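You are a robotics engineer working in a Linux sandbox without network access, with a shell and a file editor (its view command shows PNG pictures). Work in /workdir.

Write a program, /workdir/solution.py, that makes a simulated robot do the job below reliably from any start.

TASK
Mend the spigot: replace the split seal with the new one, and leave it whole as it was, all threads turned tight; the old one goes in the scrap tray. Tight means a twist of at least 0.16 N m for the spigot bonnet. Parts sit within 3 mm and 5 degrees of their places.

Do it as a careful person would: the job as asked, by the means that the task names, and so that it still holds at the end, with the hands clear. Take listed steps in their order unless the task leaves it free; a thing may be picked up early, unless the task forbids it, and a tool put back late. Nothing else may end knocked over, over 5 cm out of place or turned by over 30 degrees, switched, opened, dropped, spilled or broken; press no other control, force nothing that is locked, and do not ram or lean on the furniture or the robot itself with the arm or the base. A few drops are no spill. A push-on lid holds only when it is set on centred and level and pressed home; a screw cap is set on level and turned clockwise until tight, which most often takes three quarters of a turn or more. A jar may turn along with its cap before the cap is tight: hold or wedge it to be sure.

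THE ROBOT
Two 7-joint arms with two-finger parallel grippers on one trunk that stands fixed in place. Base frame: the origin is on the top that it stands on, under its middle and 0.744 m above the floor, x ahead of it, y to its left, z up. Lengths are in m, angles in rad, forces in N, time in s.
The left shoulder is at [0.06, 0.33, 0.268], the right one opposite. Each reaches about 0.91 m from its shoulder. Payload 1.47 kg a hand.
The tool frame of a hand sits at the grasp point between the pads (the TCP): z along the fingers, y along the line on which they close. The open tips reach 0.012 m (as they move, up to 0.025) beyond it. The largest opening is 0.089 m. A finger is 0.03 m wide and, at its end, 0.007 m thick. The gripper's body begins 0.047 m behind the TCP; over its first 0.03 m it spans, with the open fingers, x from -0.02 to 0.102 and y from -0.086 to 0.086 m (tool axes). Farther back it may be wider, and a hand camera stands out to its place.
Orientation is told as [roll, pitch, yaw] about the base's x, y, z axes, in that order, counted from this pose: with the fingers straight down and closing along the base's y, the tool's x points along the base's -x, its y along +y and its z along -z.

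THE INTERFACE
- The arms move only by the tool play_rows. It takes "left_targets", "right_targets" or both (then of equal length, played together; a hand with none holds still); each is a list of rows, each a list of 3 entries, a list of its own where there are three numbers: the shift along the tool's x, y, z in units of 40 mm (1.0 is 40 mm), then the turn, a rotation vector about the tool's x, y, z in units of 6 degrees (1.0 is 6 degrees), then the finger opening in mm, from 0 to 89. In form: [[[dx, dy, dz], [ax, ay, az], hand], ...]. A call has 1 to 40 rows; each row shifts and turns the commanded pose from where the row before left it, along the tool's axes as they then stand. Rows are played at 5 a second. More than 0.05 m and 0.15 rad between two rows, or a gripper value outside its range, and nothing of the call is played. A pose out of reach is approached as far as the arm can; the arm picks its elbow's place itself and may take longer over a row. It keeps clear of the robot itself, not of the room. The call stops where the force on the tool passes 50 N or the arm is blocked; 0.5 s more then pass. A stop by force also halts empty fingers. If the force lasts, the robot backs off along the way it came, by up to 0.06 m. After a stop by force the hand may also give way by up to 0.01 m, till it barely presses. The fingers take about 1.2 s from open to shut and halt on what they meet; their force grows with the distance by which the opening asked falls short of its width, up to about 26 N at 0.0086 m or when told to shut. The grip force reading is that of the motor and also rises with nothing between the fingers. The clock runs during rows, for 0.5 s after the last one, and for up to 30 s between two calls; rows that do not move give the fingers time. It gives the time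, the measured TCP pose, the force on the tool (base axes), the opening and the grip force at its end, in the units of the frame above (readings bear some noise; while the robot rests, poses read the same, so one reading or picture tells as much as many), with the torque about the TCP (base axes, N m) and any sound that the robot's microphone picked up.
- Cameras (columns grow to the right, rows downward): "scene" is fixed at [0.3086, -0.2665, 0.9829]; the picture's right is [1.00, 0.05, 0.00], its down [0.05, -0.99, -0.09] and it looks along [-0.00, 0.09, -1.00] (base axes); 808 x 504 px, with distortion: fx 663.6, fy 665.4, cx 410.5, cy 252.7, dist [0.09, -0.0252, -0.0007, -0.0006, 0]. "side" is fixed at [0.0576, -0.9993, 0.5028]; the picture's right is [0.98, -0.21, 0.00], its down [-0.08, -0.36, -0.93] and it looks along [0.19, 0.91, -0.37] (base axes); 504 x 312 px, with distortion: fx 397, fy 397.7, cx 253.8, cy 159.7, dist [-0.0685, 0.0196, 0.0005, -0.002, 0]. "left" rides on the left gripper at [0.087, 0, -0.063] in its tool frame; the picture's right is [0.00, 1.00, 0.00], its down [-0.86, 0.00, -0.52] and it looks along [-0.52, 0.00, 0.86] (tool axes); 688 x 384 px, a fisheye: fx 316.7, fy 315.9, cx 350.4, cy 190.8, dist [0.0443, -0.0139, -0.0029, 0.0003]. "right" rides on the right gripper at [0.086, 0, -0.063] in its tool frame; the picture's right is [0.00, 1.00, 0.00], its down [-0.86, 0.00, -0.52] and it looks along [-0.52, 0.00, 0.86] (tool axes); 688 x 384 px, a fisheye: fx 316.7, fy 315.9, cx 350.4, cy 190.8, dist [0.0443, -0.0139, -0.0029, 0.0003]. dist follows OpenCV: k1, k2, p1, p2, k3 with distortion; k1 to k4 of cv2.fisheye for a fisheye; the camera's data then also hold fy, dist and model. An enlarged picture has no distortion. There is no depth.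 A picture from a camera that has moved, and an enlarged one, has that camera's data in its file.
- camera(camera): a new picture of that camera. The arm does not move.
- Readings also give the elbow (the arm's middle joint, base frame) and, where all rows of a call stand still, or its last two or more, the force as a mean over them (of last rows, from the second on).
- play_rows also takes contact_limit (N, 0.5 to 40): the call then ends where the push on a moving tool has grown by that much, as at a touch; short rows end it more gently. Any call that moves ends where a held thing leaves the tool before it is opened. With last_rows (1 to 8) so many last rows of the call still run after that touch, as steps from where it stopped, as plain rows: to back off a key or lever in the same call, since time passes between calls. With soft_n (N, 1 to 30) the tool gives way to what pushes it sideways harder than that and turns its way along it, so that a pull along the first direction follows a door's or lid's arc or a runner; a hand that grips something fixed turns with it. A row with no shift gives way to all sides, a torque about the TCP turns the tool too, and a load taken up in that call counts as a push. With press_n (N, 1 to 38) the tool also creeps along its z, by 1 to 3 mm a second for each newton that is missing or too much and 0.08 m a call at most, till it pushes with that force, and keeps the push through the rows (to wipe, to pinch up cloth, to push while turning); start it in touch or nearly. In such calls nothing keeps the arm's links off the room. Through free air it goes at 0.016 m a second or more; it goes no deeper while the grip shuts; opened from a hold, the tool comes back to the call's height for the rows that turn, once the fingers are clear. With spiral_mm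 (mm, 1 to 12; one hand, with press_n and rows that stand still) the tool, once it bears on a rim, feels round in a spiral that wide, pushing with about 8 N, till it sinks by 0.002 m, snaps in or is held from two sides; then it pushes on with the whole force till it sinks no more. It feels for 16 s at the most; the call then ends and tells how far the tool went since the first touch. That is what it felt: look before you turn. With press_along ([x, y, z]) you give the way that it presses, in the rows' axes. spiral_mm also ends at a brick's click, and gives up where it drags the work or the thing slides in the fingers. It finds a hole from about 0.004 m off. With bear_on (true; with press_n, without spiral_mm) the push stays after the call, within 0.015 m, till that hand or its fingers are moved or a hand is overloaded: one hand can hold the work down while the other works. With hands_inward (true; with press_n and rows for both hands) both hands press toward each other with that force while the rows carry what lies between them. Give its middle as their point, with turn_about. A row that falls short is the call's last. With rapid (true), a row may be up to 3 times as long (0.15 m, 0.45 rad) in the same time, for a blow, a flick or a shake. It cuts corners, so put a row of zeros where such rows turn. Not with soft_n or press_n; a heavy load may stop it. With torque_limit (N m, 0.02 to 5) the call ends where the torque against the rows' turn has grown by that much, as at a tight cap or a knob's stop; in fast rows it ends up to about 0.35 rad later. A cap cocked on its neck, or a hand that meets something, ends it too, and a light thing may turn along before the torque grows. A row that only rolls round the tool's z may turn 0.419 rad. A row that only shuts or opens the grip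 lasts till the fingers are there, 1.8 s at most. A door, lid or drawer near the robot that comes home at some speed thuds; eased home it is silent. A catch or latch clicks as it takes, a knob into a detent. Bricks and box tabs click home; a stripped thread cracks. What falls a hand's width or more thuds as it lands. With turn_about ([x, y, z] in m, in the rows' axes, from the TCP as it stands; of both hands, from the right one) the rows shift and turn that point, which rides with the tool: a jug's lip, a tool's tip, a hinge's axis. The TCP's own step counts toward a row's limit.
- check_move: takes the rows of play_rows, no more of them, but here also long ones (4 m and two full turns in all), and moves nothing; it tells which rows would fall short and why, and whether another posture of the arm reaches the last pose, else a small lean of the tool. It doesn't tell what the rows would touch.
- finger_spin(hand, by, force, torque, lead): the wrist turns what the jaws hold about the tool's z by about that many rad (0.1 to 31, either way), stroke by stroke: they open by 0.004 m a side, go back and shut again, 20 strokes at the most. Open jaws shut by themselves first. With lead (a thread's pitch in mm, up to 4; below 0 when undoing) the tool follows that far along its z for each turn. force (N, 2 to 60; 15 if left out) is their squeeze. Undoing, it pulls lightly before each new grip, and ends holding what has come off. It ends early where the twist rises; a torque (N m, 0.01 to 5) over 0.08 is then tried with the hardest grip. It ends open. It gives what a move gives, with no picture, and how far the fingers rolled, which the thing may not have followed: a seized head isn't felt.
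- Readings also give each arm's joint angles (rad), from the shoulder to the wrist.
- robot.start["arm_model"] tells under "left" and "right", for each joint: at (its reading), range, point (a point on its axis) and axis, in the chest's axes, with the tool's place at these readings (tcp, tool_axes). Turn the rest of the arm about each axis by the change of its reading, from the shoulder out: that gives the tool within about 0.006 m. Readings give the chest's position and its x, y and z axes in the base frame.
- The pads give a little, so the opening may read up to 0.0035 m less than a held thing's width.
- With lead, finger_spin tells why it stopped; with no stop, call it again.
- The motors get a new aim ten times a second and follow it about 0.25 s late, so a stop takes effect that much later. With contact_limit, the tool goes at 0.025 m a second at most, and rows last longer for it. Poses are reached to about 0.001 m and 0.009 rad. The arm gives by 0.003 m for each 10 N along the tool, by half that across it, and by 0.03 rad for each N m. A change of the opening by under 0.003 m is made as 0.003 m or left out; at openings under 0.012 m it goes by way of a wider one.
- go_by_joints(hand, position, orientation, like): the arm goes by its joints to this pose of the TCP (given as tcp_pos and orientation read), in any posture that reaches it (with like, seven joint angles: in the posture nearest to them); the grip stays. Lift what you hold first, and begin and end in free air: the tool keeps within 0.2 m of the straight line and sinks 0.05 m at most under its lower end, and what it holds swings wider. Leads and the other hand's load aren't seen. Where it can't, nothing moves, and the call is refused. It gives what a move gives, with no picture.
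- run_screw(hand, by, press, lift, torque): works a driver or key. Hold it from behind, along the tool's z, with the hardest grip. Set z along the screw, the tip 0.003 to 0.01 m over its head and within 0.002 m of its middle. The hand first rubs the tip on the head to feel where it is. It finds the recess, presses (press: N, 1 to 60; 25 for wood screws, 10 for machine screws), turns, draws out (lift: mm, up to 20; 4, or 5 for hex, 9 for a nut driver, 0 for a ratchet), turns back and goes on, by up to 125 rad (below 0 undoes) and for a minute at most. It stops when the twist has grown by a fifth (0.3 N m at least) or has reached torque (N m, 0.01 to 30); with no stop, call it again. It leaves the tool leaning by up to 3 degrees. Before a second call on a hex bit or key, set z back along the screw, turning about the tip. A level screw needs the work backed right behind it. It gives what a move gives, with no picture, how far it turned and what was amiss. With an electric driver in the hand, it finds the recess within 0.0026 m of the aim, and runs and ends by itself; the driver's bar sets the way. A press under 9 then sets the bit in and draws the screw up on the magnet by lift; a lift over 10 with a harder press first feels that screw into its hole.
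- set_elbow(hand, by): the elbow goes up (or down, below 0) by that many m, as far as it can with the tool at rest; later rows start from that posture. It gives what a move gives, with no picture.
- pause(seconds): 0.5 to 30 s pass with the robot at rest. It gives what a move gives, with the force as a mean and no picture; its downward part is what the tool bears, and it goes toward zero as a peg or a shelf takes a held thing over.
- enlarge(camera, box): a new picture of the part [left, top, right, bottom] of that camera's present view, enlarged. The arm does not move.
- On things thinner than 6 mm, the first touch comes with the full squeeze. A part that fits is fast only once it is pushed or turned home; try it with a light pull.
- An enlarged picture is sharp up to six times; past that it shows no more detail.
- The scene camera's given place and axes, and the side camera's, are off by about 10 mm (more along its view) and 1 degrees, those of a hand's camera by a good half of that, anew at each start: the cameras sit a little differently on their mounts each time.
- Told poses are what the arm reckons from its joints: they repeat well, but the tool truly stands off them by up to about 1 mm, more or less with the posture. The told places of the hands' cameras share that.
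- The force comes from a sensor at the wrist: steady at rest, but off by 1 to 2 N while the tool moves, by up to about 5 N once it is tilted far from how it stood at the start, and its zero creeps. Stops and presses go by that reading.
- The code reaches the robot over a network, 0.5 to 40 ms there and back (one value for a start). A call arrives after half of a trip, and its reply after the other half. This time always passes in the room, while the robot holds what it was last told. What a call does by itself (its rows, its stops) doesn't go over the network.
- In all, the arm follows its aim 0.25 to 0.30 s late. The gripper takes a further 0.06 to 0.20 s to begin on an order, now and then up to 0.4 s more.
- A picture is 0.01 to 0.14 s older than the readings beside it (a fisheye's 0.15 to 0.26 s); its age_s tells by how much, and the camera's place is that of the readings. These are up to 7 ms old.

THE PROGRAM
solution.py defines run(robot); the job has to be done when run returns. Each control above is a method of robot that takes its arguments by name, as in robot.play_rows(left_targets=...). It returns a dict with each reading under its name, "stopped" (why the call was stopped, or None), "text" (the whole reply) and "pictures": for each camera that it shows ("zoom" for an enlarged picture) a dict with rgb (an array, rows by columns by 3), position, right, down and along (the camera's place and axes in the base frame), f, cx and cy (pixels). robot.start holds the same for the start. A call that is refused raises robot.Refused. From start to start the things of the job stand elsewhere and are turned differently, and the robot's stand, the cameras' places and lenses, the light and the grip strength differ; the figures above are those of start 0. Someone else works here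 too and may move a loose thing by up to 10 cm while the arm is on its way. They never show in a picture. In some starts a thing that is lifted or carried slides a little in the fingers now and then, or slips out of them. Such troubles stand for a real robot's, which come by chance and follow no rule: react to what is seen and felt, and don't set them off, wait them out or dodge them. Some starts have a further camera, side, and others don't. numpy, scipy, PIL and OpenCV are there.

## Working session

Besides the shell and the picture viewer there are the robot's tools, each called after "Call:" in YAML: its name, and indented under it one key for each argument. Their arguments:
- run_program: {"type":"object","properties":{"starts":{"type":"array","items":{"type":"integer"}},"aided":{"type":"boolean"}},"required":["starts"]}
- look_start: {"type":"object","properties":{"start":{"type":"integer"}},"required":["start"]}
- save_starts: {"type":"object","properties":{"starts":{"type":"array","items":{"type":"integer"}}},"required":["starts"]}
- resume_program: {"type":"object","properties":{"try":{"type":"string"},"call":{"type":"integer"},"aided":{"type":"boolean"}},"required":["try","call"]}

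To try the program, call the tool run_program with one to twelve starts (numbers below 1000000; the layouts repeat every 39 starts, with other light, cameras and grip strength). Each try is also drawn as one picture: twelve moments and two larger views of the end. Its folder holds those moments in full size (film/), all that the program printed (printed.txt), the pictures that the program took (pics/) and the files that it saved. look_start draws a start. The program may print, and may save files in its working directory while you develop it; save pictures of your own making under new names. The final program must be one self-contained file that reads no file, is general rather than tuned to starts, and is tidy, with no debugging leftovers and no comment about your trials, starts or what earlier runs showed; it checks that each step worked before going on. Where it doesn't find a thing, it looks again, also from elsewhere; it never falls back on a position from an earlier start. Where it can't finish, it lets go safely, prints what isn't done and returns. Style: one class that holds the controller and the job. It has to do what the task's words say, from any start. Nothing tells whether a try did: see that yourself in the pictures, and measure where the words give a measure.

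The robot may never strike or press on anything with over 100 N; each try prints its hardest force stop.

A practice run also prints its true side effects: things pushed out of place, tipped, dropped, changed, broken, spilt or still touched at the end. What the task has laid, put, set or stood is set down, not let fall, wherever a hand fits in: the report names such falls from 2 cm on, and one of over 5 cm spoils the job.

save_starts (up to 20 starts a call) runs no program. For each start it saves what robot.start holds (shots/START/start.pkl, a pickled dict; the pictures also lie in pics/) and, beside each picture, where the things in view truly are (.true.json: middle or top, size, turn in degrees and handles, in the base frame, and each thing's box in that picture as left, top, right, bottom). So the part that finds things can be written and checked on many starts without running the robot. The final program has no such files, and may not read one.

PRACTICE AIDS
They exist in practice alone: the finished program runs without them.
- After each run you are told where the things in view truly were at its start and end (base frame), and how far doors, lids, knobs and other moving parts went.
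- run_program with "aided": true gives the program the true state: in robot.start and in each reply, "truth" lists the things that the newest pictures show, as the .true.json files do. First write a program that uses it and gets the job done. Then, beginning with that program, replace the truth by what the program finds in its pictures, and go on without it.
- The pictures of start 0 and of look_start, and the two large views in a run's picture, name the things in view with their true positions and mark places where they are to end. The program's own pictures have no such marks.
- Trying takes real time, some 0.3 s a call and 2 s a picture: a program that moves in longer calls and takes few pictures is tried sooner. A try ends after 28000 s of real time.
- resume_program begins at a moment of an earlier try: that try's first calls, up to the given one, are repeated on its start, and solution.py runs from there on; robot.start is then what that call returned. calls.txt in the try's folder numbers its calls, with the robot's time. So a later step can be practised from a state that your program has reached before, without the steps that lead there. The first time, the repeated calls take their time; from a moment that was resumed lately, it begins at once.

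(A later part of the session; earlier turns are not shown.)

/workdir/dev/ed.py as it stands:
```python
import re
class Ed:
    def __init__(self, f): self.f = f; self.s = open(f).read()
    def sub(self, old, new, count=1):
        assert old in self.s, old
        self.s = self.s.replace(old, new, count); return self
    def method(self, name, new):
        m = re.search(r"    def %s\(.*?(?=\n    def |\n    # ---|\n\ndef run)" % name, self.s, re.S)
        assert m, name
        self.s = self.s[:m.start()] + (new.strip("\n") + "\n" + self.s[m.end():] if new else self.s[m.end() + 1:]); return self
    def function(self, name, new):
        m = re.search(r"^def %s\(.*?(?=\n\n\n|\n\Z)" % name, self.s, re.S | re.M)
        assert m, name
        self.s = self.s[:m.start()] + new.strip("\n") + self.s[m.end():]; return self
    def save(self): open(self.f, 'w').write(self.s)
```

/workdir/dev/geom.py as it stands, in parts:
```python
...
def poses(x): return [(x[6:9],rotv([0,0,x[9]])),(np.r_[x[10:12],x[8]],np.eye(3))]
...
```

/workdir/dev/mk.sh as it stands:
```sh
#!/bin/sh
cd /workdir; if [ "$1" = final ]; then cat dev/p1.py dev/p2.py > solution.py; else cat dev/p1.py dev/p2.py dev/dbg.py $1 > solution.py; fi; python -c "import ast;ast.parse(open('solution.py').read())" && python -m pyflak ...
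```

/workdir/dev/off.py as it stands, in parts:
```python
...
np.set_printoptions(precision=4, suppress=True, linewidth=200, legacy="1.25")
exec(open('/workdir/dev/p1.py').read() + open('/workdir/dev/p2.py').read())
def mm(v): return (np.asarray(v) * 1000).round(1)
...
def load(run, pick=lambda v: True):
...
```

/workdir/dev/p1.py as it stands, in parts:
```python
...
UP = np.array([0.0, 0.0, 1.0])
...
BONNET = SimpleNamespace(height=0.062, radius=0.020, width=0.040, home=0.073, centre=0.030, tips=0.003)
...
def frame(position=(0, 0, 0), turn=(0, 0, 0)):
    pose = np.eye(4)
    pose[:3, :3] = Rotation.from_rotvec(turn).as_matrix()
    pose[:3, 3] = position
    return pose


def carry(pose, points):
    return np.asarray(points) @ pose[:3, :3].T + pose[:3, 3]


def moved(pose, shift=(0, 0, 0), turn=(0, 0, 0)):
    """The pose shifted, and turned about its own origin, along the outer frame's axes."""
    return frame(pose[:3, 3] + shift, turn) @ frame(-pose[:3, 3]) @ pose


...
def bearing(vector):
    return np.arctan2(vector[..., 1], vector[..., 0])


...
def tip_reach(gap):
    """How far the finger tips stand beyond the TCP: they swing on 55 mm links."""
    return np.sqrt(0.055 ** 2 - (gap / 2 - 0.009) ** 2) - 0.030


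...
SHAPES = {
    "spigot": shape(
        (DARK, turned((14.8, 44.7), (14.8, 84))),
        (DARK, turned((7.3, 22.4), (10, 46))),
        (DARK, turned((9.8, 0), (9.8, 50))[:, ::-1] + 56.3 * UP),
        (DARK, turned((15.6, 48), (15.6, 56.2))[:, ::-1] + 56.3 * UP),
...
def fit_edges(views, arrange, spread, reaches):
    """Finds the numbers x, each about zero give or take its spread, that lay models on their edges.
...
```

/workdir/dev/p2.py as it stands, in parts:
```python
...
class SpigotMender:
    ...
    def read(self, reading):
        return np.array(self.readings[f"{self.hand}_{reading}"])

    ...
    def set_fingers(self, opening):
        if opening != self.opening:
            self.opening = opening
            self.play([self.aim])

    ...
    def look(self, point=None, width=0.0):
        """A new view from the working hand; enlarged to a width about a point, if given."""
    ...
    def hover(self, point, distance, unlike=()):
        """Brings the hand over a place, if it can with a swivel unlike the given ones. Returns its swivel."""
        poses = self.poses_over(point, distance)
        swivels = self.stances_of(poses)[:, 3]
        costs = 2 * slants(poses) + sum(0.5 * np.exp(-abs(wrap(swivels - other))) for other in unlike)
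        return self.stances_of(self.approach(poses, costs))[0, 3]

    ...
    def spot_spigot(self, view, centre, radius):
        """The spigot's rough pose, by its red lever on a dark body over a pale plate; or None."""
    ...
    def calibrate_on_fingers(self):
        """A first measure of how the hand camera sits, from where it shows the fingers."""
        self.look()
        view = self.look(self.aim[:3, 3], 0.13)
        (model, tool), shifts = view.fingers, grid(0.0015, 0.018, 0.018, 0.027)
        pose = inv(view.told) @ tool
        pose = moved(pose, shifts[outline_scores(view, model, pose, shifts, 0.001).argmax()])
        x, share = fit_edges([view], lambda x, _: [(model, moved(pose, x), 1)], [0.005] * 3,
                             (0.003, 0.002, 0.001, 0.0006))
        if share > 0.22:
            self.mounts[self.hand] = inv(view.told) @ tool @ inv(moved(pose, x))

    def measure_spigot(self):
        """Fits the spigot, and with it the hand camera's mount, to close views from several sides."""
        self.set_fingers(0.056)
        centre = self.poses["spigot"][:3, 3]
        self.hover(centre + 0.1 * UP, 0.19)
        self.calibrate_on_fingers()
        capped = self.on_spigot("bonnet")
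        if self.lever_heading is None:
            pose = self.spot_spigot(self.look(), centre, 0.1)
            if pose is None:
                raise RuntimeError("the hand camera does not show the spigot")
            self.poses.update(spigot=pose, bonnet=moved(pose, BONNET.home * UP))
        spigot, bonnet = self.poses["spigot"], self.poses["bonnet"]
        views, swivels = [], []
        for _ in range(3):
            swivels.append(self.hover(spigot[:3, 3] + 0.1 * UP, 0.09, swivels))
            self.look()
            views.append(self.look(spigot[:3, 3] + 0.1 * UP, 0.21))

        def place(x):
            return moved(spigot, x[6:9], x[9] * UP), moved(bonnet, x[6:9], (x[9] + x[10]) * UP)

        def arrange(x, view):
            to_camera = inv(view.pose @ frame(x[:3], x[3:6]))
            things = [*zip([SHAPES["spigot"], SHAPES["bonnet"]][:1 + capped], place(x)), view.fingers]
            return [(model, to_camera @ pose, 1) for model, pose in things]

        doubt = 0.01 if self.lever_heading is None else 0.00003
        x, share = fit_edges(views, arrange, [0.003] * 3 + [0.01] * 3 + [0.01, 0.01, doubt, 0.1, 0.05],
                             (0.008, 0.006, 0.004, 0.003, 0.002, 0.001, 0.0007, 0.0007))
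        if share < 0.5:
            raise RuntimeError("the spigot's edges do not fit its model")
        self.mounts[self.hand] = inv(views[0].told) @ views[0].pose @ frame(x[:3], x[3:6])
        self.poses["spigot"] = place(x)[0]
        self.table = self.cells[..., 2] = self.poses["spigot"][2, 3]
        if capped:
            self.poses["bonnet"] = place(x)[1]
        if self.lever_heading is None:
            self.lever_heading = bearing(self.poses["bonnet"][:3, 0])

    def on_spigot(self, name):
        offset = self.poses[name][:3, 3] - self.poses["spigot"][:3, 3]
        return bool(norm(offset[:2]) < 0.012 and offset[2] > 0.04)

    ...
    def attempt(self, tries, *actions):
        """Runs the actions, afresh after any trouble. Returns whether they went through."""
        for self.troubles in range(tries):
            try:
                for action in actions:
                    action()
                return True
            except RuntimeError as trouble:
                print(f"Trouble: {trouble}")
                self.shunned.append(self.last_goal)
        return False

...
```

```bash
cd /workdir && grep -H "^      fit \[[^]]\{10,22\}\]" runs/*/log.txt | awk '{print $NF, $1}' | sort -n | head -8 | cut -c1-30 | xargs; cat > tmp/e.py <<'E'
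import sys; sys.path.insert(0,'dev')
from ed import Ed
e=Ed('dev/p2.py')
e.method('measure_spigot','''    def measure_spigot(self):
        """Looks at the spigot from close by and from several sides, and measures it and the camera's mount."""
        self.set_fingers(0.056)
        centre = self.poses["spigot"][:3, 3]
        self.hover(centre + 0.1 * UP, 0.19)
        self.calibrate_on_fingers()
        if self.lever_heading is None:
            pose = self.spot_spigot(self.look(), centre, 0.1)
            if pose is None:
                raise RuntimeError("the hand camera does not show the spigot")
            self.poses.update(spigot=pose, bonnet=moved(pose, BONNET.home * UP))
        top, views, swivels = self.poses["spigot"][:3, 3] + 0.1 * UP, [], []
        for _ in range(3):
            swivels.append(self.hover(top, 0.09, swivels))
            self.look()
            views.append(self.look(top, 0.21))
        self.fit_spigot(views)
        if self.lever_heading is None:
            self.lever_heading = bearing(self.poses["bonnet"][:3, 0])

    def fit_spigot(self, views):
        """Fits the spigot and the camera's mount together; at first the camera only pivots on the finger tips."""
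        names = ["spigot", "bonnet"] if self.on_spigot("bonnet") else ["spigot"]
        tips = frame(carry(inv(self.lens.on_tool), tip_reach(self.opening) * UP))

        def camera(x, view):
            return view.pose @ tips @ frame(x[:3], x[3:6]) @ inv(tips)

        def places(x):
            return {name: moved(self.poses[name], x[6:9], turn * UP) for name, turn in zip(names, np.cumsum(x[9:]))}

        def arrange(x, view, finger_weight):
            things = [(SHAPES[name], pose, 1) for name, pose in places(x).items()] + [(*view.fingers, finger_weight)]
            return [(model, inv(camera(x, view)) @ pose, weight) for model, pose, weight in things]

        spread = [0.01] * 5 + [0.01 if self.lever_heading is None else 0.00003, 0.1, 0.05]
        rough, _ = fit_edges(views, lambda x, view: arrange(x, view, 0), [0.0003] * 3 + spread,
                             (0.008, 0.006, 0.004, 0.003, 0.002, 0.001))
        fine, share = fit_edges(views, lambda x, view: arrange(rough + x, view, 1), [0.003] * 3 + spread,
                                (0.0015, 0.001, 0.0007, 0.0007))
        if share < 0.5:
            raise RuntimeError("the spigot's edges do not fit its model")
        self.mounts[self.hand] = inv(views[0].told) @ camera(rough + fine, views[0])
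        self.poses.update(places(rough + fine))
        self.table = self.cells[..., 2] = self.poses["spigot"][2, 3]
''')
e.sub('''        if share > 0.22:
            self.mounts[self.hand] = inv(view.told) @ tool @ inv(moved(pose, x))
''','''        if share < 0.15:
            raise RuntimeError("the fingers do not stand out in the hand camera's picture")
        self.mounts[self.hand] = inv(view.told) @ tool @ inv(moved(pose, x))
''')
e.sub('''        for self.troubles in range(tries):
''','''        self.shunned = []
        for self.troubles in range(tries):
''')
e.save()
E
python tmp/e.py && dev/mk.sh; awk 'length>120' dev/p1.py dev/p2.py
cat > tmp/t35.py <<'E'
exec(open('/workdir/dev/off.py').read())
for run in ['runs/049_start1004','runs/048_start239','runs/046_start71','runs/046_start233']:
    Z=[z for z in load(run,lambda v:v['n']<40) if not z[2]['pic'].get('model')][1:4]
    m=Z[0][0]; m.lens=SimpleNamespace(on_tool=inv(Z[2][2]['tool'])@Z[2][1].pose); m.opening=0.056; m.lever_heading=None; m.mounts={}; m.cells=np.zeros((2,2,3))
    m.fit_spigot([z[1] for z in Z]); print(mm(m.poses['spigot'][:3,3]-pickle.load(open(run+'/dbg.pkl','rb'))['poses']['spigot'][:3,3]), mm(m.poses['spigot'][:3,3]))
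E
python tmp/t35.py; grep -B3 -A22 -m1 "hold bonnet" runs/049_start1010/log.txt | cut -c1-150
```

```text
0.33 runs/025_start13/log.txt: 0.34 runs/037_start13/log.txt: 0.35 runs/027_start24/log.txt: 0.35 runs/049_start1005/log.tx 0.36 runs/020_start17/log.txt: 0.37 runs/026_start13/log.txt: 0.37 runs/038_start13/log.txt: 0.38 runs/032_start13/log.txt:
1556 solution.py
[ 0.  -0.5  0.2] [ 168.2 -203.1   -2. ]
[ 0.1 -0.2  0.1] [ 205.9 -263.3   -0.6]
[-0.5  0.1 -1.2] [723.  680.4  -9.9]
[ 0.   0.1 -0.2] [  85.6 -201.7   -2.2]
   #181 t=256.0 n=12  xy=[312.4 -85.2] h=175.8 sw=-1.36 ln=0.00 F=[0.2, -0.1, -0.3] Tz=-0.02 gap=38.4 gf=27.2 
   #183 t=258.0 n=7  xy=[ 267.  -224.6] h=156.0 sw=-1.62 ln=0.01 F=[0.3, -0.1, -0.1] Tz=-0.01 gap=38.4 gf=28.0 
enter
   #184 hold bonnet slide 6.4
   #185 t=260.3 n=8 {'contact_limit': 6} xy=[ 266.9 -224.5] h=126.8 sw=-1.62 ln=0.01 F=[0.2, 0.0, -0.2] Tz=-0.02 gap=38.4 gf=28.0 
   #186 t=264.4 n=22 {'contact_limit': 5} xy=[ 267.1 -224.3] h=111.3 sw=-1.62 ln=0.01 F=[0.6, -0.2, 0.6] Tz=-0.01 gap=38.4 gf=27.8 STOP18 
   #187 t=265.8 n=4  xy=[ 267.3 -224.4] h=111.2 sw=-1.62 ln=0.01 F=[-0.1, 2.5, 5.7] Tz=-0.01 gap=38.4 gf=27.8 
   #188 t=267.0 n=3  xy=[ 267.2 -224.4] h=111.2 sw=-1.62 ln=0.01 F=[0.6, 2.5, 6.9] Tz=-0.01 gap=38.4 gf=28.0 
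   #189 t=268.1 n=3  xy=[ 267.3 -224.3] h=111.2 sw=-1.62 ln=0.01 F=[-0.1, 2.6, 9.5] Tz=-0.01 gap=38.4 gf=27.8 
   #190 t=269.3 n=3  xy=[ 267.1 -224.3] h=111.2 sw=-1.62 ln=0.01 F=[0.2, 0.3, 0.8] Tz=-0.02 gap=38.4 gf=27.8 
   #191 t=270.5 n=3  xy=[ 267.2 -224.4] h=111.2 sw=-1.62 ln=0.01 F=[0.4, 0.6, 2.6] Tz=-0.01 gap=38.4 gf=27.8 
   #192 t=271.6 n=3  xy=[ 267.1 -224.3] h=111.3 sw=-1.62 ln=0.00 F=[-0.4, 1.8, 4.8] Tz=-0.02 gap=38.4 gf=28.1 
   -> enter foot 77.6
swivel_range
   -> swivel_range [-2.5175  2.4325]
   #195 t=273.3 n=5  xy=[ 267.1 -224. ] h=111.1 sw=-2.42 ln=0.01 F=[-0.1, 2.5, 6.3] Tz=-0.01 gap=38.4 gf=28.1 
   #196 t=275.2 n=3  xy=[ 267.1 -223.9] h=111.1 sw=-2.42 ln=0.01 F=[0.6, -0.1, 0.0] Tz=-0.01 gap=54.1 gf=0.2 
   #198 t=277.2 n=7  xy=[ 266.5 -224. ] h=174.6 sw=-2.42 ln=0.01 F=[0.4, 0.1, 0.1] Tz=-0.02 gap=54.1 gf=0.0 
tighten
   #199 t=278.4 n=3  xy=[ 266.5 -224. ] h=174.5 sw=-2.42 ln=0.01 F=[0.2, -0.1, 0.4] Tz=-0.01 gap=57.3 gf=0.0 
   #201 t=280.6 n=8  xy=[ 267.1 -223.7] h=178.7 sw=-1.77 ln=0.00 F=[0.4, -0.4, -0.3] Tz=-0.02 gap=57.3 gf=0.1 
   #202 t=284.6 n=17 {'contact_limit': 6} xy=[ 267.3 -224.1] h=105.2 sw=-1.77 ln=0.00 F=[0.1, 0.1, 0.3] Tz=-0.02 gap=57.3 gf=0.2 
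swivel_range
   -> swivel_range [-2.5179  2.4321]
   #205 t=288.2 n=15  xy=[ 266.8 -224.3] h=105.2 sw=2.43 ln=0.00 F=[0.2, 0.1, 0.0] Tz=-0.01 gap=57.3 gf=0.1 
   #206 t=289.4 n=3  xy=[ 267.1 -224.3] h=104.1 sw=2.43 ln=0.00 F=[0.4, 0.0, 0.2] Tz=-0.01 gap=56.8 gf=0.1 
```

Call:
run_program:
  starts: [1016,1017,1018,1019,1020,1021,1022,1023,1024,1025,1026,1027]

```text
start 1016: the program ran to its end; ended at 413 s after 275 calls; force stops 0; side effects: none; picture: runs/050_start1016/film.png
truly, at the start (base frame, m): new seal middle [0.161, -0.214, 0.014], turned -161.0 degrees; spigot bonnet middle [0.244, -0.174, 0.096], turned -83.0 degrees; scrap tray top [0.186, -0.033, -0.004], turned 96.0 degrees; leaflet middle [0.459, -0.143, 0.125], turned -81.0 degrees; scrap tray middle [0.186, -0.033, 0.003], turned -84.0 degrees; portion ring middle [0.379, 0.134, -0.001], turned -83.0 degrees
truly, at the end (base frame, m): spigot bonnet middle [0.244, -0.174, 0.096], turned -84.0 degrees; split seal middle [0.186, -0.034, 0.018], turned -80.0 degrees; scrap tray top [0.186, -0.034, -0.004], turned 96.0 degrees; scrap tray middle [0.186, -0.034, 0.003], turned -84.0 degrees; leaflet middle [0.459, -0.143, 0.125], turned -81.0 degrees; pump head middle [0.243, 0.178, 0.007], turned 7.0 degrees; portion ring middle [0.379, 0.134, -0.001], turned -83.0 degrees; collar nut middle [0.34, 0.21, 0.004], turned -83.0 degrees; pump plunger middle [0.438, 0.226, 0.044], turned -83.0 degrees
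Trouble: the bonnet slipped out of the fingers
The spigot is mended.

start 1017: the program ran to its end; ended at 756 s after 461 calls; force stops 0; side effects: none; picture: runs/050_start1017/film.png
truly, at the start (base frame, m): new seal middle [0.18, -0.458, 0.02], turned -168.0 degrees; spigot bonnet middle [0.216, -0.295, 0.102], turned -92.0 degrees; scrap tray top [0.181, -0.127, 0.002], turned 124.0 degrees; pump plunger middle [0.468, 0.072, 0.05], turned -92.0 degrees; portion ring middle [0.395, -0.011, 0.005], turned -92.0 degrees; collar nut middle [0.368, 0.07, 0.01], turned -92.0 degrees; pump head middle [0.267, 0.054, 0.013], turned -2.0 degrees; leaflet middle [0.46, -0.267, 0.131], turned -93.0 degrees; syrup server middle [0.382, 0.2, 0.048], turned -92.0 degrees; valve ball middle [0.256, 0.184, 0.011], turned -92.0 degrees
truly, at the end (base frame, m): new seal middle [0.216, -0.295, 0.078], turned 4.0 degrees; spigot bonnet middle [0.216, -0.295, 0.102], turned -90.0 degrees; split seal middle [0.183, -0.127, 0.024], turned -83.0 degrees; scrap tray top [0.181, -0.127, 0.002], turned 124.0 degrees; scrap tray middle [0.181, -0.127, 0.009], turned -56.0 degrees; pump head middle [0.267, 0.054, 0.013], turned -2.0 degrees; leaflet middle [0.46, -0.267, 0.131], turned -93.0 degrees; portion ring middle [0.395, -0.011, 0.005], turned -92.0 degrees; collar nut middle [0.368, 0.07, 0.01], turned -92.0 degrees; valve ball middle [0.256, 0.184, 0.011], turned -92.0 degrees; pump plunger middle [0.468, 0.072, 0.05], turned -92.0 degrees
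Trouble: the lever does not point as it did before
The spigot is mended.

start 1018: the program ran to its end; ended at 412 s after 282 calls; force stops 0; side effects: none; picture: runs/050_start1018/film.png
truly, at the start (base frame, m): new seal middle [0.27, -0.339, 0.013], turned -75.0 degrees; spigot bonnet middle [0.222, -0.247, 0.095], turned -90.0 degrees; scrap tray top [0.16, -0.128, -0.005], turned 128.0 degrees; portion ring middle [0.391, 0.044, -0.002], turned -90.0 degrees; leaflet middle [0.551, -0.23, 0.124], turned -94.0 degrees; pump plunger middle [0.46, 0.13, 0.043], turned -90.0 degrees; collar nut middle [0.36, 0.124, 0.003], turned -90.0 degrees; pump head middle [0.26, 0.104, 0.006], turned 0.0 degrees; scrap tray middle [0.16, -0.128, 0.002], turned -52.0 degrees; syrup server middle [0.369, 0.254, 0.041], turned -90.0 degrees
truly, at the end (base frame, m): new seal middle [0.222, -0.247, 0.071], turned -76.0 degrees; spigot bonnet middle [0.222, -0.247, 0.095], turned -88.0 degrees; split seal middle [0.16, -0.128, 0.017], turned -87.0 degrees; scrap tray top [0.16, -0.128, -0.005], turned 128.0 degrees; scrap tray middle [0.16, -0.128, 0.002], turned -52.0 degrees; pump head middle [0.26, 0.104, 0.006], turned 0.0 degrees; portion ring middle [0.391, 0.044, -0.002], turned -90.0 degrees; collar nut middle [0.36, 0.124, 0.003], turned -90.0 degrees
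The spigot is mended.

start 1019: the program ran to its end; ended at 656 s after 440 calls; force stops 0; side effects: none; picture: runs/050_start1019/film.png
truly, at the start (base frame, m): new seal middle [0.177, -0.435, 0.013], turned -20.0 degrees; spigot bonnet middle [0.206, -0.263, 0.095], turned -96.0 degrees; scrap tray top [0.304, -0.104, -0.004], turned 112.0 degrees; pump plunger middle [0.482, 0.086, 0.044], turned -96.0 degrees; portion ring middle [0.404, 0.009, -0.001], turned -96.0 degrees; collar nut middle [0.382, 0.091, 0.003], turned -96.0 degrees; leaflet middle [0.692, 0.191, 0.125], turned -96.0 degrees; leaflet middle [0.571, -0.282, 0.125], turned -108.0 degrees; syrup server middle [0.405, 0.22, 0.042], turned -96.0 degrees; scrap tray middle [0.304, -0.104, 0.003], turned -68.0 degrees; pump head middle [0.28, 0.082, 0.007], turned -6.0 degrees; valve ball middle [0.278, 0.212, 0.005], turned -96.0 degrees; pump cylinder middle [0.497, 0.341, 0.043], turned -96.0 degrees
truly, at the end (base frame, m): new seal middle [0.206, -0.263, 0.071], turned 55.0 degrees; spigot bonnet middle [0.206, -0.263, 0.095], turned -94.0 degrees; split seal middle [0.304, -0.104, 0.017], turned -78.0 degrees; scrap tray top [0.304, -0.104, -0.004], turned 112.0 degrees; scrap tray middle [0.304, -0.104, 0.003], turned -68.0 degrees; portion ring middle [0.404, 0.009, -0.001], turned -96.0 degrees; pump head middle [0.28, 0.082, 0.007], turned -6.0 degrees; collar nut middle [0.382, 0.091, 0.003], turned -96.0 degrees; pump plunger middle [0.482, 0.086, 0.044], turned -96.0 degrees; pump cylinder middle [0.497, 0.341, 0.043], turned -96.0 degrees; syrup server middle [0.405, 0.22, 0.042], turned -96.0 degrees; leaflet middle [0.571, -0.282, 0.125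], turned -108.0 degrees; server lid middle [0.361, 0.39, 0.007], turned -96.0 degrees; pump spring middle [0.495, 0.417, 0.014], turned -96.0 degrees; valve ball middle [0.282, 0.252, 0.005], turned -96.0 degrees; valve ball middle [0.278, 0.212, 0.005], turned -96.0 degrees
Trouble: the bonnet slipped out of the fingers
Trouble: the bonnet slipped out of the fingers
Trouble: the fingers did not close on the bonnet
The spigot is mended.

start 1020: the program ran to its end; ended at 376 s after 243 calls; force stops 0; side effects: none; picture: runs/050_start1020/film.png
truly, at the start (base frame, m): new seal middle [0.386, -0.387, 0.015], turned 120.0 degrees; spigot bonnet middle [0.254, -0.289, 0.096], turned -86.0 degrees; scrap tray top [0.182, -0.16, -0.003], turned 126.0 degrees; pump plunger middle [0.47, 0.101, 0.045], turned -86.0 degrees; portion ring middle [0.406, 0.011, 0.0], turned -86.0 degrees; collar nut middle [0.371, 0.089, 0.005], turned -86.0 degrees; leaflet middle [0.523, -0.25, 0.126], turned -92.0 degrees; syrup server middle [0.373, 0.22, 0.043], turned -86.0 degrees; pump head middle [0.272, 0.063, 0.008], turned 4.0 degrees; leaflet middle [0.661, 0.238, 0.126], turned -86.0 degrees; valve ball middle [0.249, 0.192, 0.006], turned -86.0 degrees
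truly, at the end (base frame, m): new seal middle [0.255, -0.289, 0.073], turned 142.0 degrees; spigot bonnet middle [0.254, -0.289, 0.096], turned -86.0 degrees; split seal middle [0.183, -0.162, 0.019], turned -76.0 degrees; scrap tray top [0.182, -0.16, -0.003], turned 126.0 degrees; scrap tray middle [0.182, -0.16, 0.004], turned -54.0 degrees; pump cylinder middle [0.444, 0.354, 0.044], turned -86.0 degrees; syrup server middle [0.373, 0.22, 0.043], turned -86.0 degrees; pump head middle [0.272, 0.063, 0.008], turned 4.0 degrees; pump spring middle [0.429, 0.429, 0.015], turned -86.0 degrees; server lid middle [0.302, 0.38, 0.008], turned -86.0 degrees; portion ring middle [0.406, 0.011, 0.0], turned -86.0 degrees; leaflet middle [0.523, -0.25, 0.126], turned -92.0 degrees; valve ball middle [0.246, 0.232, 0.006], turned -86.0 degrees; collar nut middle [0.371, 0.089, 0.005], turned -86.0 degrees; leaflet middle [0.661, 0.238, 0.126], turned -86.0 degrees; valve ball middle [0.249, 0.192, 0.006], turned -86.0 degrees
The spigot is mended.

start 1021: the program ran to its end; ended at 336 s after 232 calls; force stops 0; side effects: none; picture: runs/050_start1021/film.png
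truly, at the start (base frame, m): new seal middle [0.174, -0.233, 0.02], turned 88.0 degrees; spigot bonnet middle [0.246, -0.176, 0.102], turned -85.0 degrees; scrap tray top [0.271, 0.014, 0.003], turned 88.0 degrees; leaflet middle [0.517, -0.128, 0.131], turned -97.0 degrees; scrap tray middle [0.271, 0.014, 0.01], turned -92.0 degrees; portion ring middle [0.391, 0.127, 0.006], turned -85.0 degrees
truly, at the end (base frame, m): new seal middle [0.246, -0.176, 0.078], turned 88.0 degrees; spigot bonnet middle [0.246, -0.176, 0.102], turned -84.0 degrees; split seal middle [0.272, 0.013, 0.024], turned -67.0 degrees; scrap tray top [0.271, 0.013, 0.003], turned 88.0 degrees; scrap tray middle [0.271, 0.013, 0.01], turned -92.0 degrees; pump head middle [0.256, 0.176, 0.014], turned 5.0 degrees; portion ring middle [0.391, 0.127, 0.006], turned -85.0 degrees; leaflet middle [0.517, -0.128, 0.131], turned -97.0 degrees; collar nut middle [0.354, 0.204, 0.01], turned -85.0 degrees; pump plunger middle [0.453, 0.218, 0.051], turned -85.0 degrees; valve ball middle [0.23, 0.304, 0.011], turned -85.0 degrees; syrup server middle [0.353, 0.335, 0.049], turned -85.0 degrees; ball rest middle [0.228, 0.324, 0.003], turned -85.0 degrees; valve ball middle [0.227, 0.344, 0.011], turned -85.0 degrees
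The spigot is mended.

start 1022: the program ran to its end; ended at 618 s after 374 calls; force stops 0; side effects: none; picture: runs/050_start1022/film.png
truly, at the start (base frame, m): new seal middle [0.085, -0.216, 0.021], turned 42.0 degrees; spigot bonnet middle [0.162, -0.242, 0.103], turned -99.0 degrees; scrap tray top [0.117, -0.069, 0.003], turned 64.0 degrees; pump plunger middle [0.457, 0.091, 0.051], turned -99.0 degrees; portion ring middle [0.374, 0.018, 0.006], turned -99.0 degrees; leaflet middle [0.416, -0.266, 0.132], turned -94.0 degrees; collar nut middle [0.357, 0.102, 0.011], turned -99.0 degrees; leaflet middle [0.672, 0.184, 0.132], turned -99.0 degrees; syrup server middle [0.387, 0.229, 0.049], turned -99.0 degrees; pump head middle [0.255, 0.098, 0.014], turned -9.0 degrees
truly, at the end (base frame, m): new seal middle [0.162, -0.242, 0.079], turned 13.0 degrees; spigot bonnet middle [0.162, -0.242, 0.103], turned -97.0 degrees; split seal middle [0.119, -0.07, 0.025], turned -93.0 degrees; scrap tray top [0.117, -0.069, 0.003], turned 64.0 degrees; scrap tray middle [0.117, -0.069, 0.01], turned -116.0 degrees; pump head middle [0.255, 0.098, 0.014], turned -9.0 degrees; portion ring middle [0.374, 0.018, 0.006], turned -99.0 degrees; collar nut middle [0.357, 0.102, 0.011], turned -99.0 degrees; leaflet middle [0.416, -0.266, 0.132], turned -94.0 degrees; valve ball middle [0.26, 0.228, 0.012], turned -99.0 degrees
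The spigot is mended.

start 1023: the program ran to its end; ended at 361 s after 250 calls; force stops 0; side effects: none; picture: runs/050_start1023/film.png
truly, at the start (base frame, m): new seal middle [0.29, -0.328, 0.021], turned -69.0 degrees; spigot bonnet middle [0.249, -0.186, 0.103], turned -81.0 degrees; scrap tray top [0.314, 0.003, 0.003], turned 103.0 degrees; leaflet middle [0.55, -0.125, 0.132], turned -78.0 degrees; scrap tray middle [0.314, 0.003, 0.01], turned -77.0 degrees; portion ring middle [0.373, 0.126, 0.006], turned -81.0 degrees; pump plunger middle [0.43, 0.221, 0.051], turned -81.0 degrees; collar nut middle [0.332, 0.201, 0.011], turned -81.0 degrees
truly, at the end (base frame, m): new seal middle [0.249, -0.186, 0.079], turned -69.0 degrees; spigot bonnet middle [0.249, -0.186, 0.103], turned -81.0 degrees; split seal middle [0.315, 0.003, 0.025], turned -62.0 degrees; scrap tray top [0.314, 0.002, 0.003], turned 103.0 degrees; scrap tray middle [0.314, 0.002, 0.01], turned -77.0 degrees; portion ring middle [0.373, 0.126, 0.006], turned -81.0 degrees; leaflet middle [0.55, -0.125, 0.132], turned -78.0 degrees; pump head middle [0.236, 0.166, 0.014], turned 9.0 degrees; collar nut middle [0.332, 0.201, 0.011], turned -81.0 degrees; pump plunger middle [0.43, 0.221, 0.051], turned -81.0 degrees; syrup server middle [0.322, 0.331, 0.049], turned -81.0 degrees; valve ball middle [0.201, 0.292, 0.012], turned -81.0 degrees; ball rest middle [0.198, 0.312, 0.003], turned -81.0 degrees
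The spigot is mended.

start 1024: the program ran to its end; ended at 395 s after 274 calls; force stops 0; side effects: none; picture: runs/050_start1024/film.png
truly, at the start (base frame, m): new seal middle [0.233, -0.119, 0.02], turned 19.0 degrees; spigot bonnet middle [0.198, -0.212, 0.102], turned -82.0 degrees; scrap tray top [0.07, -0.124, 0.002], turned 106.0 degrees; leaflet middle [0.458, -0.165, 0.131], turned -88.0 degrees; pump plunger middle [0.386, 0.191, 0.05], turned -82.0 degrees; portion ring middle [0.328, 0.098, 0.005], turned -82.0 degrees; collar nut middle [0.287, 0.173, 0.01], turned -82.0 degrees; leaflet middle [0.566, 0.342, 0.131], turned -82.0 degrees
truly, at the end (base frame, m): spigot bonnet middle [0.198, -0.212, 0.102], turned -82.0 degrees; split seal middle [0.065, -0.125, 0.024], turned -97.0 degrees; scrap tray top [0.07, -0.125, 0.002], turned 106.0 degrees; scrap tray middle [0.07, -0.125, 0.009], turned -74.0 degrees; pump head middle [0.191, 0.14, 0.013], turned 8.0 degrees; leaflet middle [0.458, -0.165, 0.131], turned -88.0 degrees; portion ring middle [0.328, 0.098, 0.005], turned -82.0 degrees
The spigot is mended.

start 1025: the program ran to its end; ended at 343 s after 234 calls; force stops 0; side effects: none; picture: runs/050_start1025/film.png
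truly, at the start (base frame, m): new seal middle [0.221, -0.031, 0.018], turned 26.0 degrees; spigot bonnet middle [0.244, -0.142, 0.1], turned -79.0 degrees; scrap tray top [0.305, -0.259, 0.001], turned 15.0 degrees; leaflet middle [0.526, -0.062, 0.129], turned -91.0 degrees
truly, at the end (base frame, m): new seal middle [0.244, -0.141, 0.076], turned 26.0 degrees; spigot bonnet middle [0.244, -0.142, 0.1], turned -79.0 degrees; split seal middle [0.308, -0.259, 0.022], turned -77.0 degrees; scrap tray top [0.305, -0.259, 0.001], turned 15.0 degrees; scrap tray middle [0.305, -0.259, 0.008], turned -165.0 degrees; leaflet middle [0.526, -0.062, 0.129], turned -91.0 degrees
The spigot is mended.

start 1026: the program ran to its end; ended at 339 s after 234 calls; force stops 0; side effects: none; picture: runs/050_start1026/film.png
truly, at the start (base frame, m): new seal middle [0.249, -0.344, 0.016], turned 51.0 degrees; spigot bonnet middle [0.235, -0.241, 0.098], turned -92.0 degrees; scrap tray top [0.224, -0.078, -0.001], turned 62.0 degrees; leaflet middle [0.461, -0.211, 0.127], turned -99.0 degrees; pump plunger middle [0.486, 0.127, 0.047], turned -92.0 degrees; portion ring middle [0.413, 0.044, 0.002], turned -92.0 degrees; collar nut middle [0.386, 0.125, 0.006], turned -92.0 degrees; pump head middle [0.285, 0.108, 0.01], turned -2.0 degrees; syrup server middle [0.399, 0.255, 0.045], turned -92.0 degrees; scrap tray middle [0.224, -0.078, 0.006], turned -118.0 degrees; leaflet middle [0.688, 0.247, 0.127], turned -92.0 degrees
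truly, at the end (base frame, m): new seal middle [0.235, -0.241, 0.074], turned 51.0 degrees; spigot bonnet middle [0.235, -0.241, 0.098], turned -92.0 degrees; split seal middle [0.225, -0.078, 0.02], turned -87.0 degrees; scrap tray top [0.224, -0.078, -0.001], turned 62.0 degrees; scrap tray middle [0.224, -0.078, 0.006], turned -118.0 degrees; leaflet middle [0.461, -0.211, 0.127], turned -99.0 degrees; pump head middle [0.285, 0.108, 0.01], turned -2.0 degrees; portion ring middle [0.413, 0.044, 0.002], turned -92.0 degrees; collar nut middle [0.386, 0.125, 0.006], turned -92.0 degrees; pump plunger middle [0.486, 0.127, 0.047], turned -92.0 degrees; valve ball middle [0.274, 0.238, 0.008], turned -92.0 degrees
The spigot is mended.

start 1027: the program ran to its end; ended at 408 s after 274 calls; force stops 0; side effects: none; picture: runs/050_start1027/film.png
truly, at the start (base frame, m): new seal middle [0.287, -0.223, 0.015], turned 140.0 degrees; spigot bonnet middle [0.263, -0.124, 0.097], turned -77.0 degrees; scrap tray top [0.226, 0.002, -0.002], turned 127.0 degrees; leaflet middle [0.499, -0.053, 0.126], turned -84.0 degrees; portion ring middle [0.365, 0.196, 0.001], turned -77.0 degrees; scrap tray middle [0.226, 0.002, 0.005], turned -53.0 degrees; pump plunger middle [0.414, 0.294, 0.046], turned -77.0 degrees
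truly, at the end (base frame, m): new seal middle [0.263, -0.124, 0.073], turned 12.0 degrees; spigot bonnet middle [0.263, -0.124, 0.097], turned -77.0 degrees; split seal middle [0.226, 0.001, 0.019], turned -73.0 degrees; scrap tray top [0.226, 0.002, -0.002], turned 127.0 degrees; scrap tray middle [0.226, 0.002, 0.005], turned -53.0 degrees; leaflet middle [0.499, -0.053, 0.126], turned -84.0 degrees; pump head middle [0.225, 0.226, 0.009], turned 13.0 degrees; portion ring middle [0.365, 0.196, 0.001], turned -77.0 degrees; collar nut middle [0.318, 0.267, 0.005], turned -77.0 degrees; pump plunger middle [0.414, 0.294, 0.046], turned -77.0 degrees
The spigot is mended.
```

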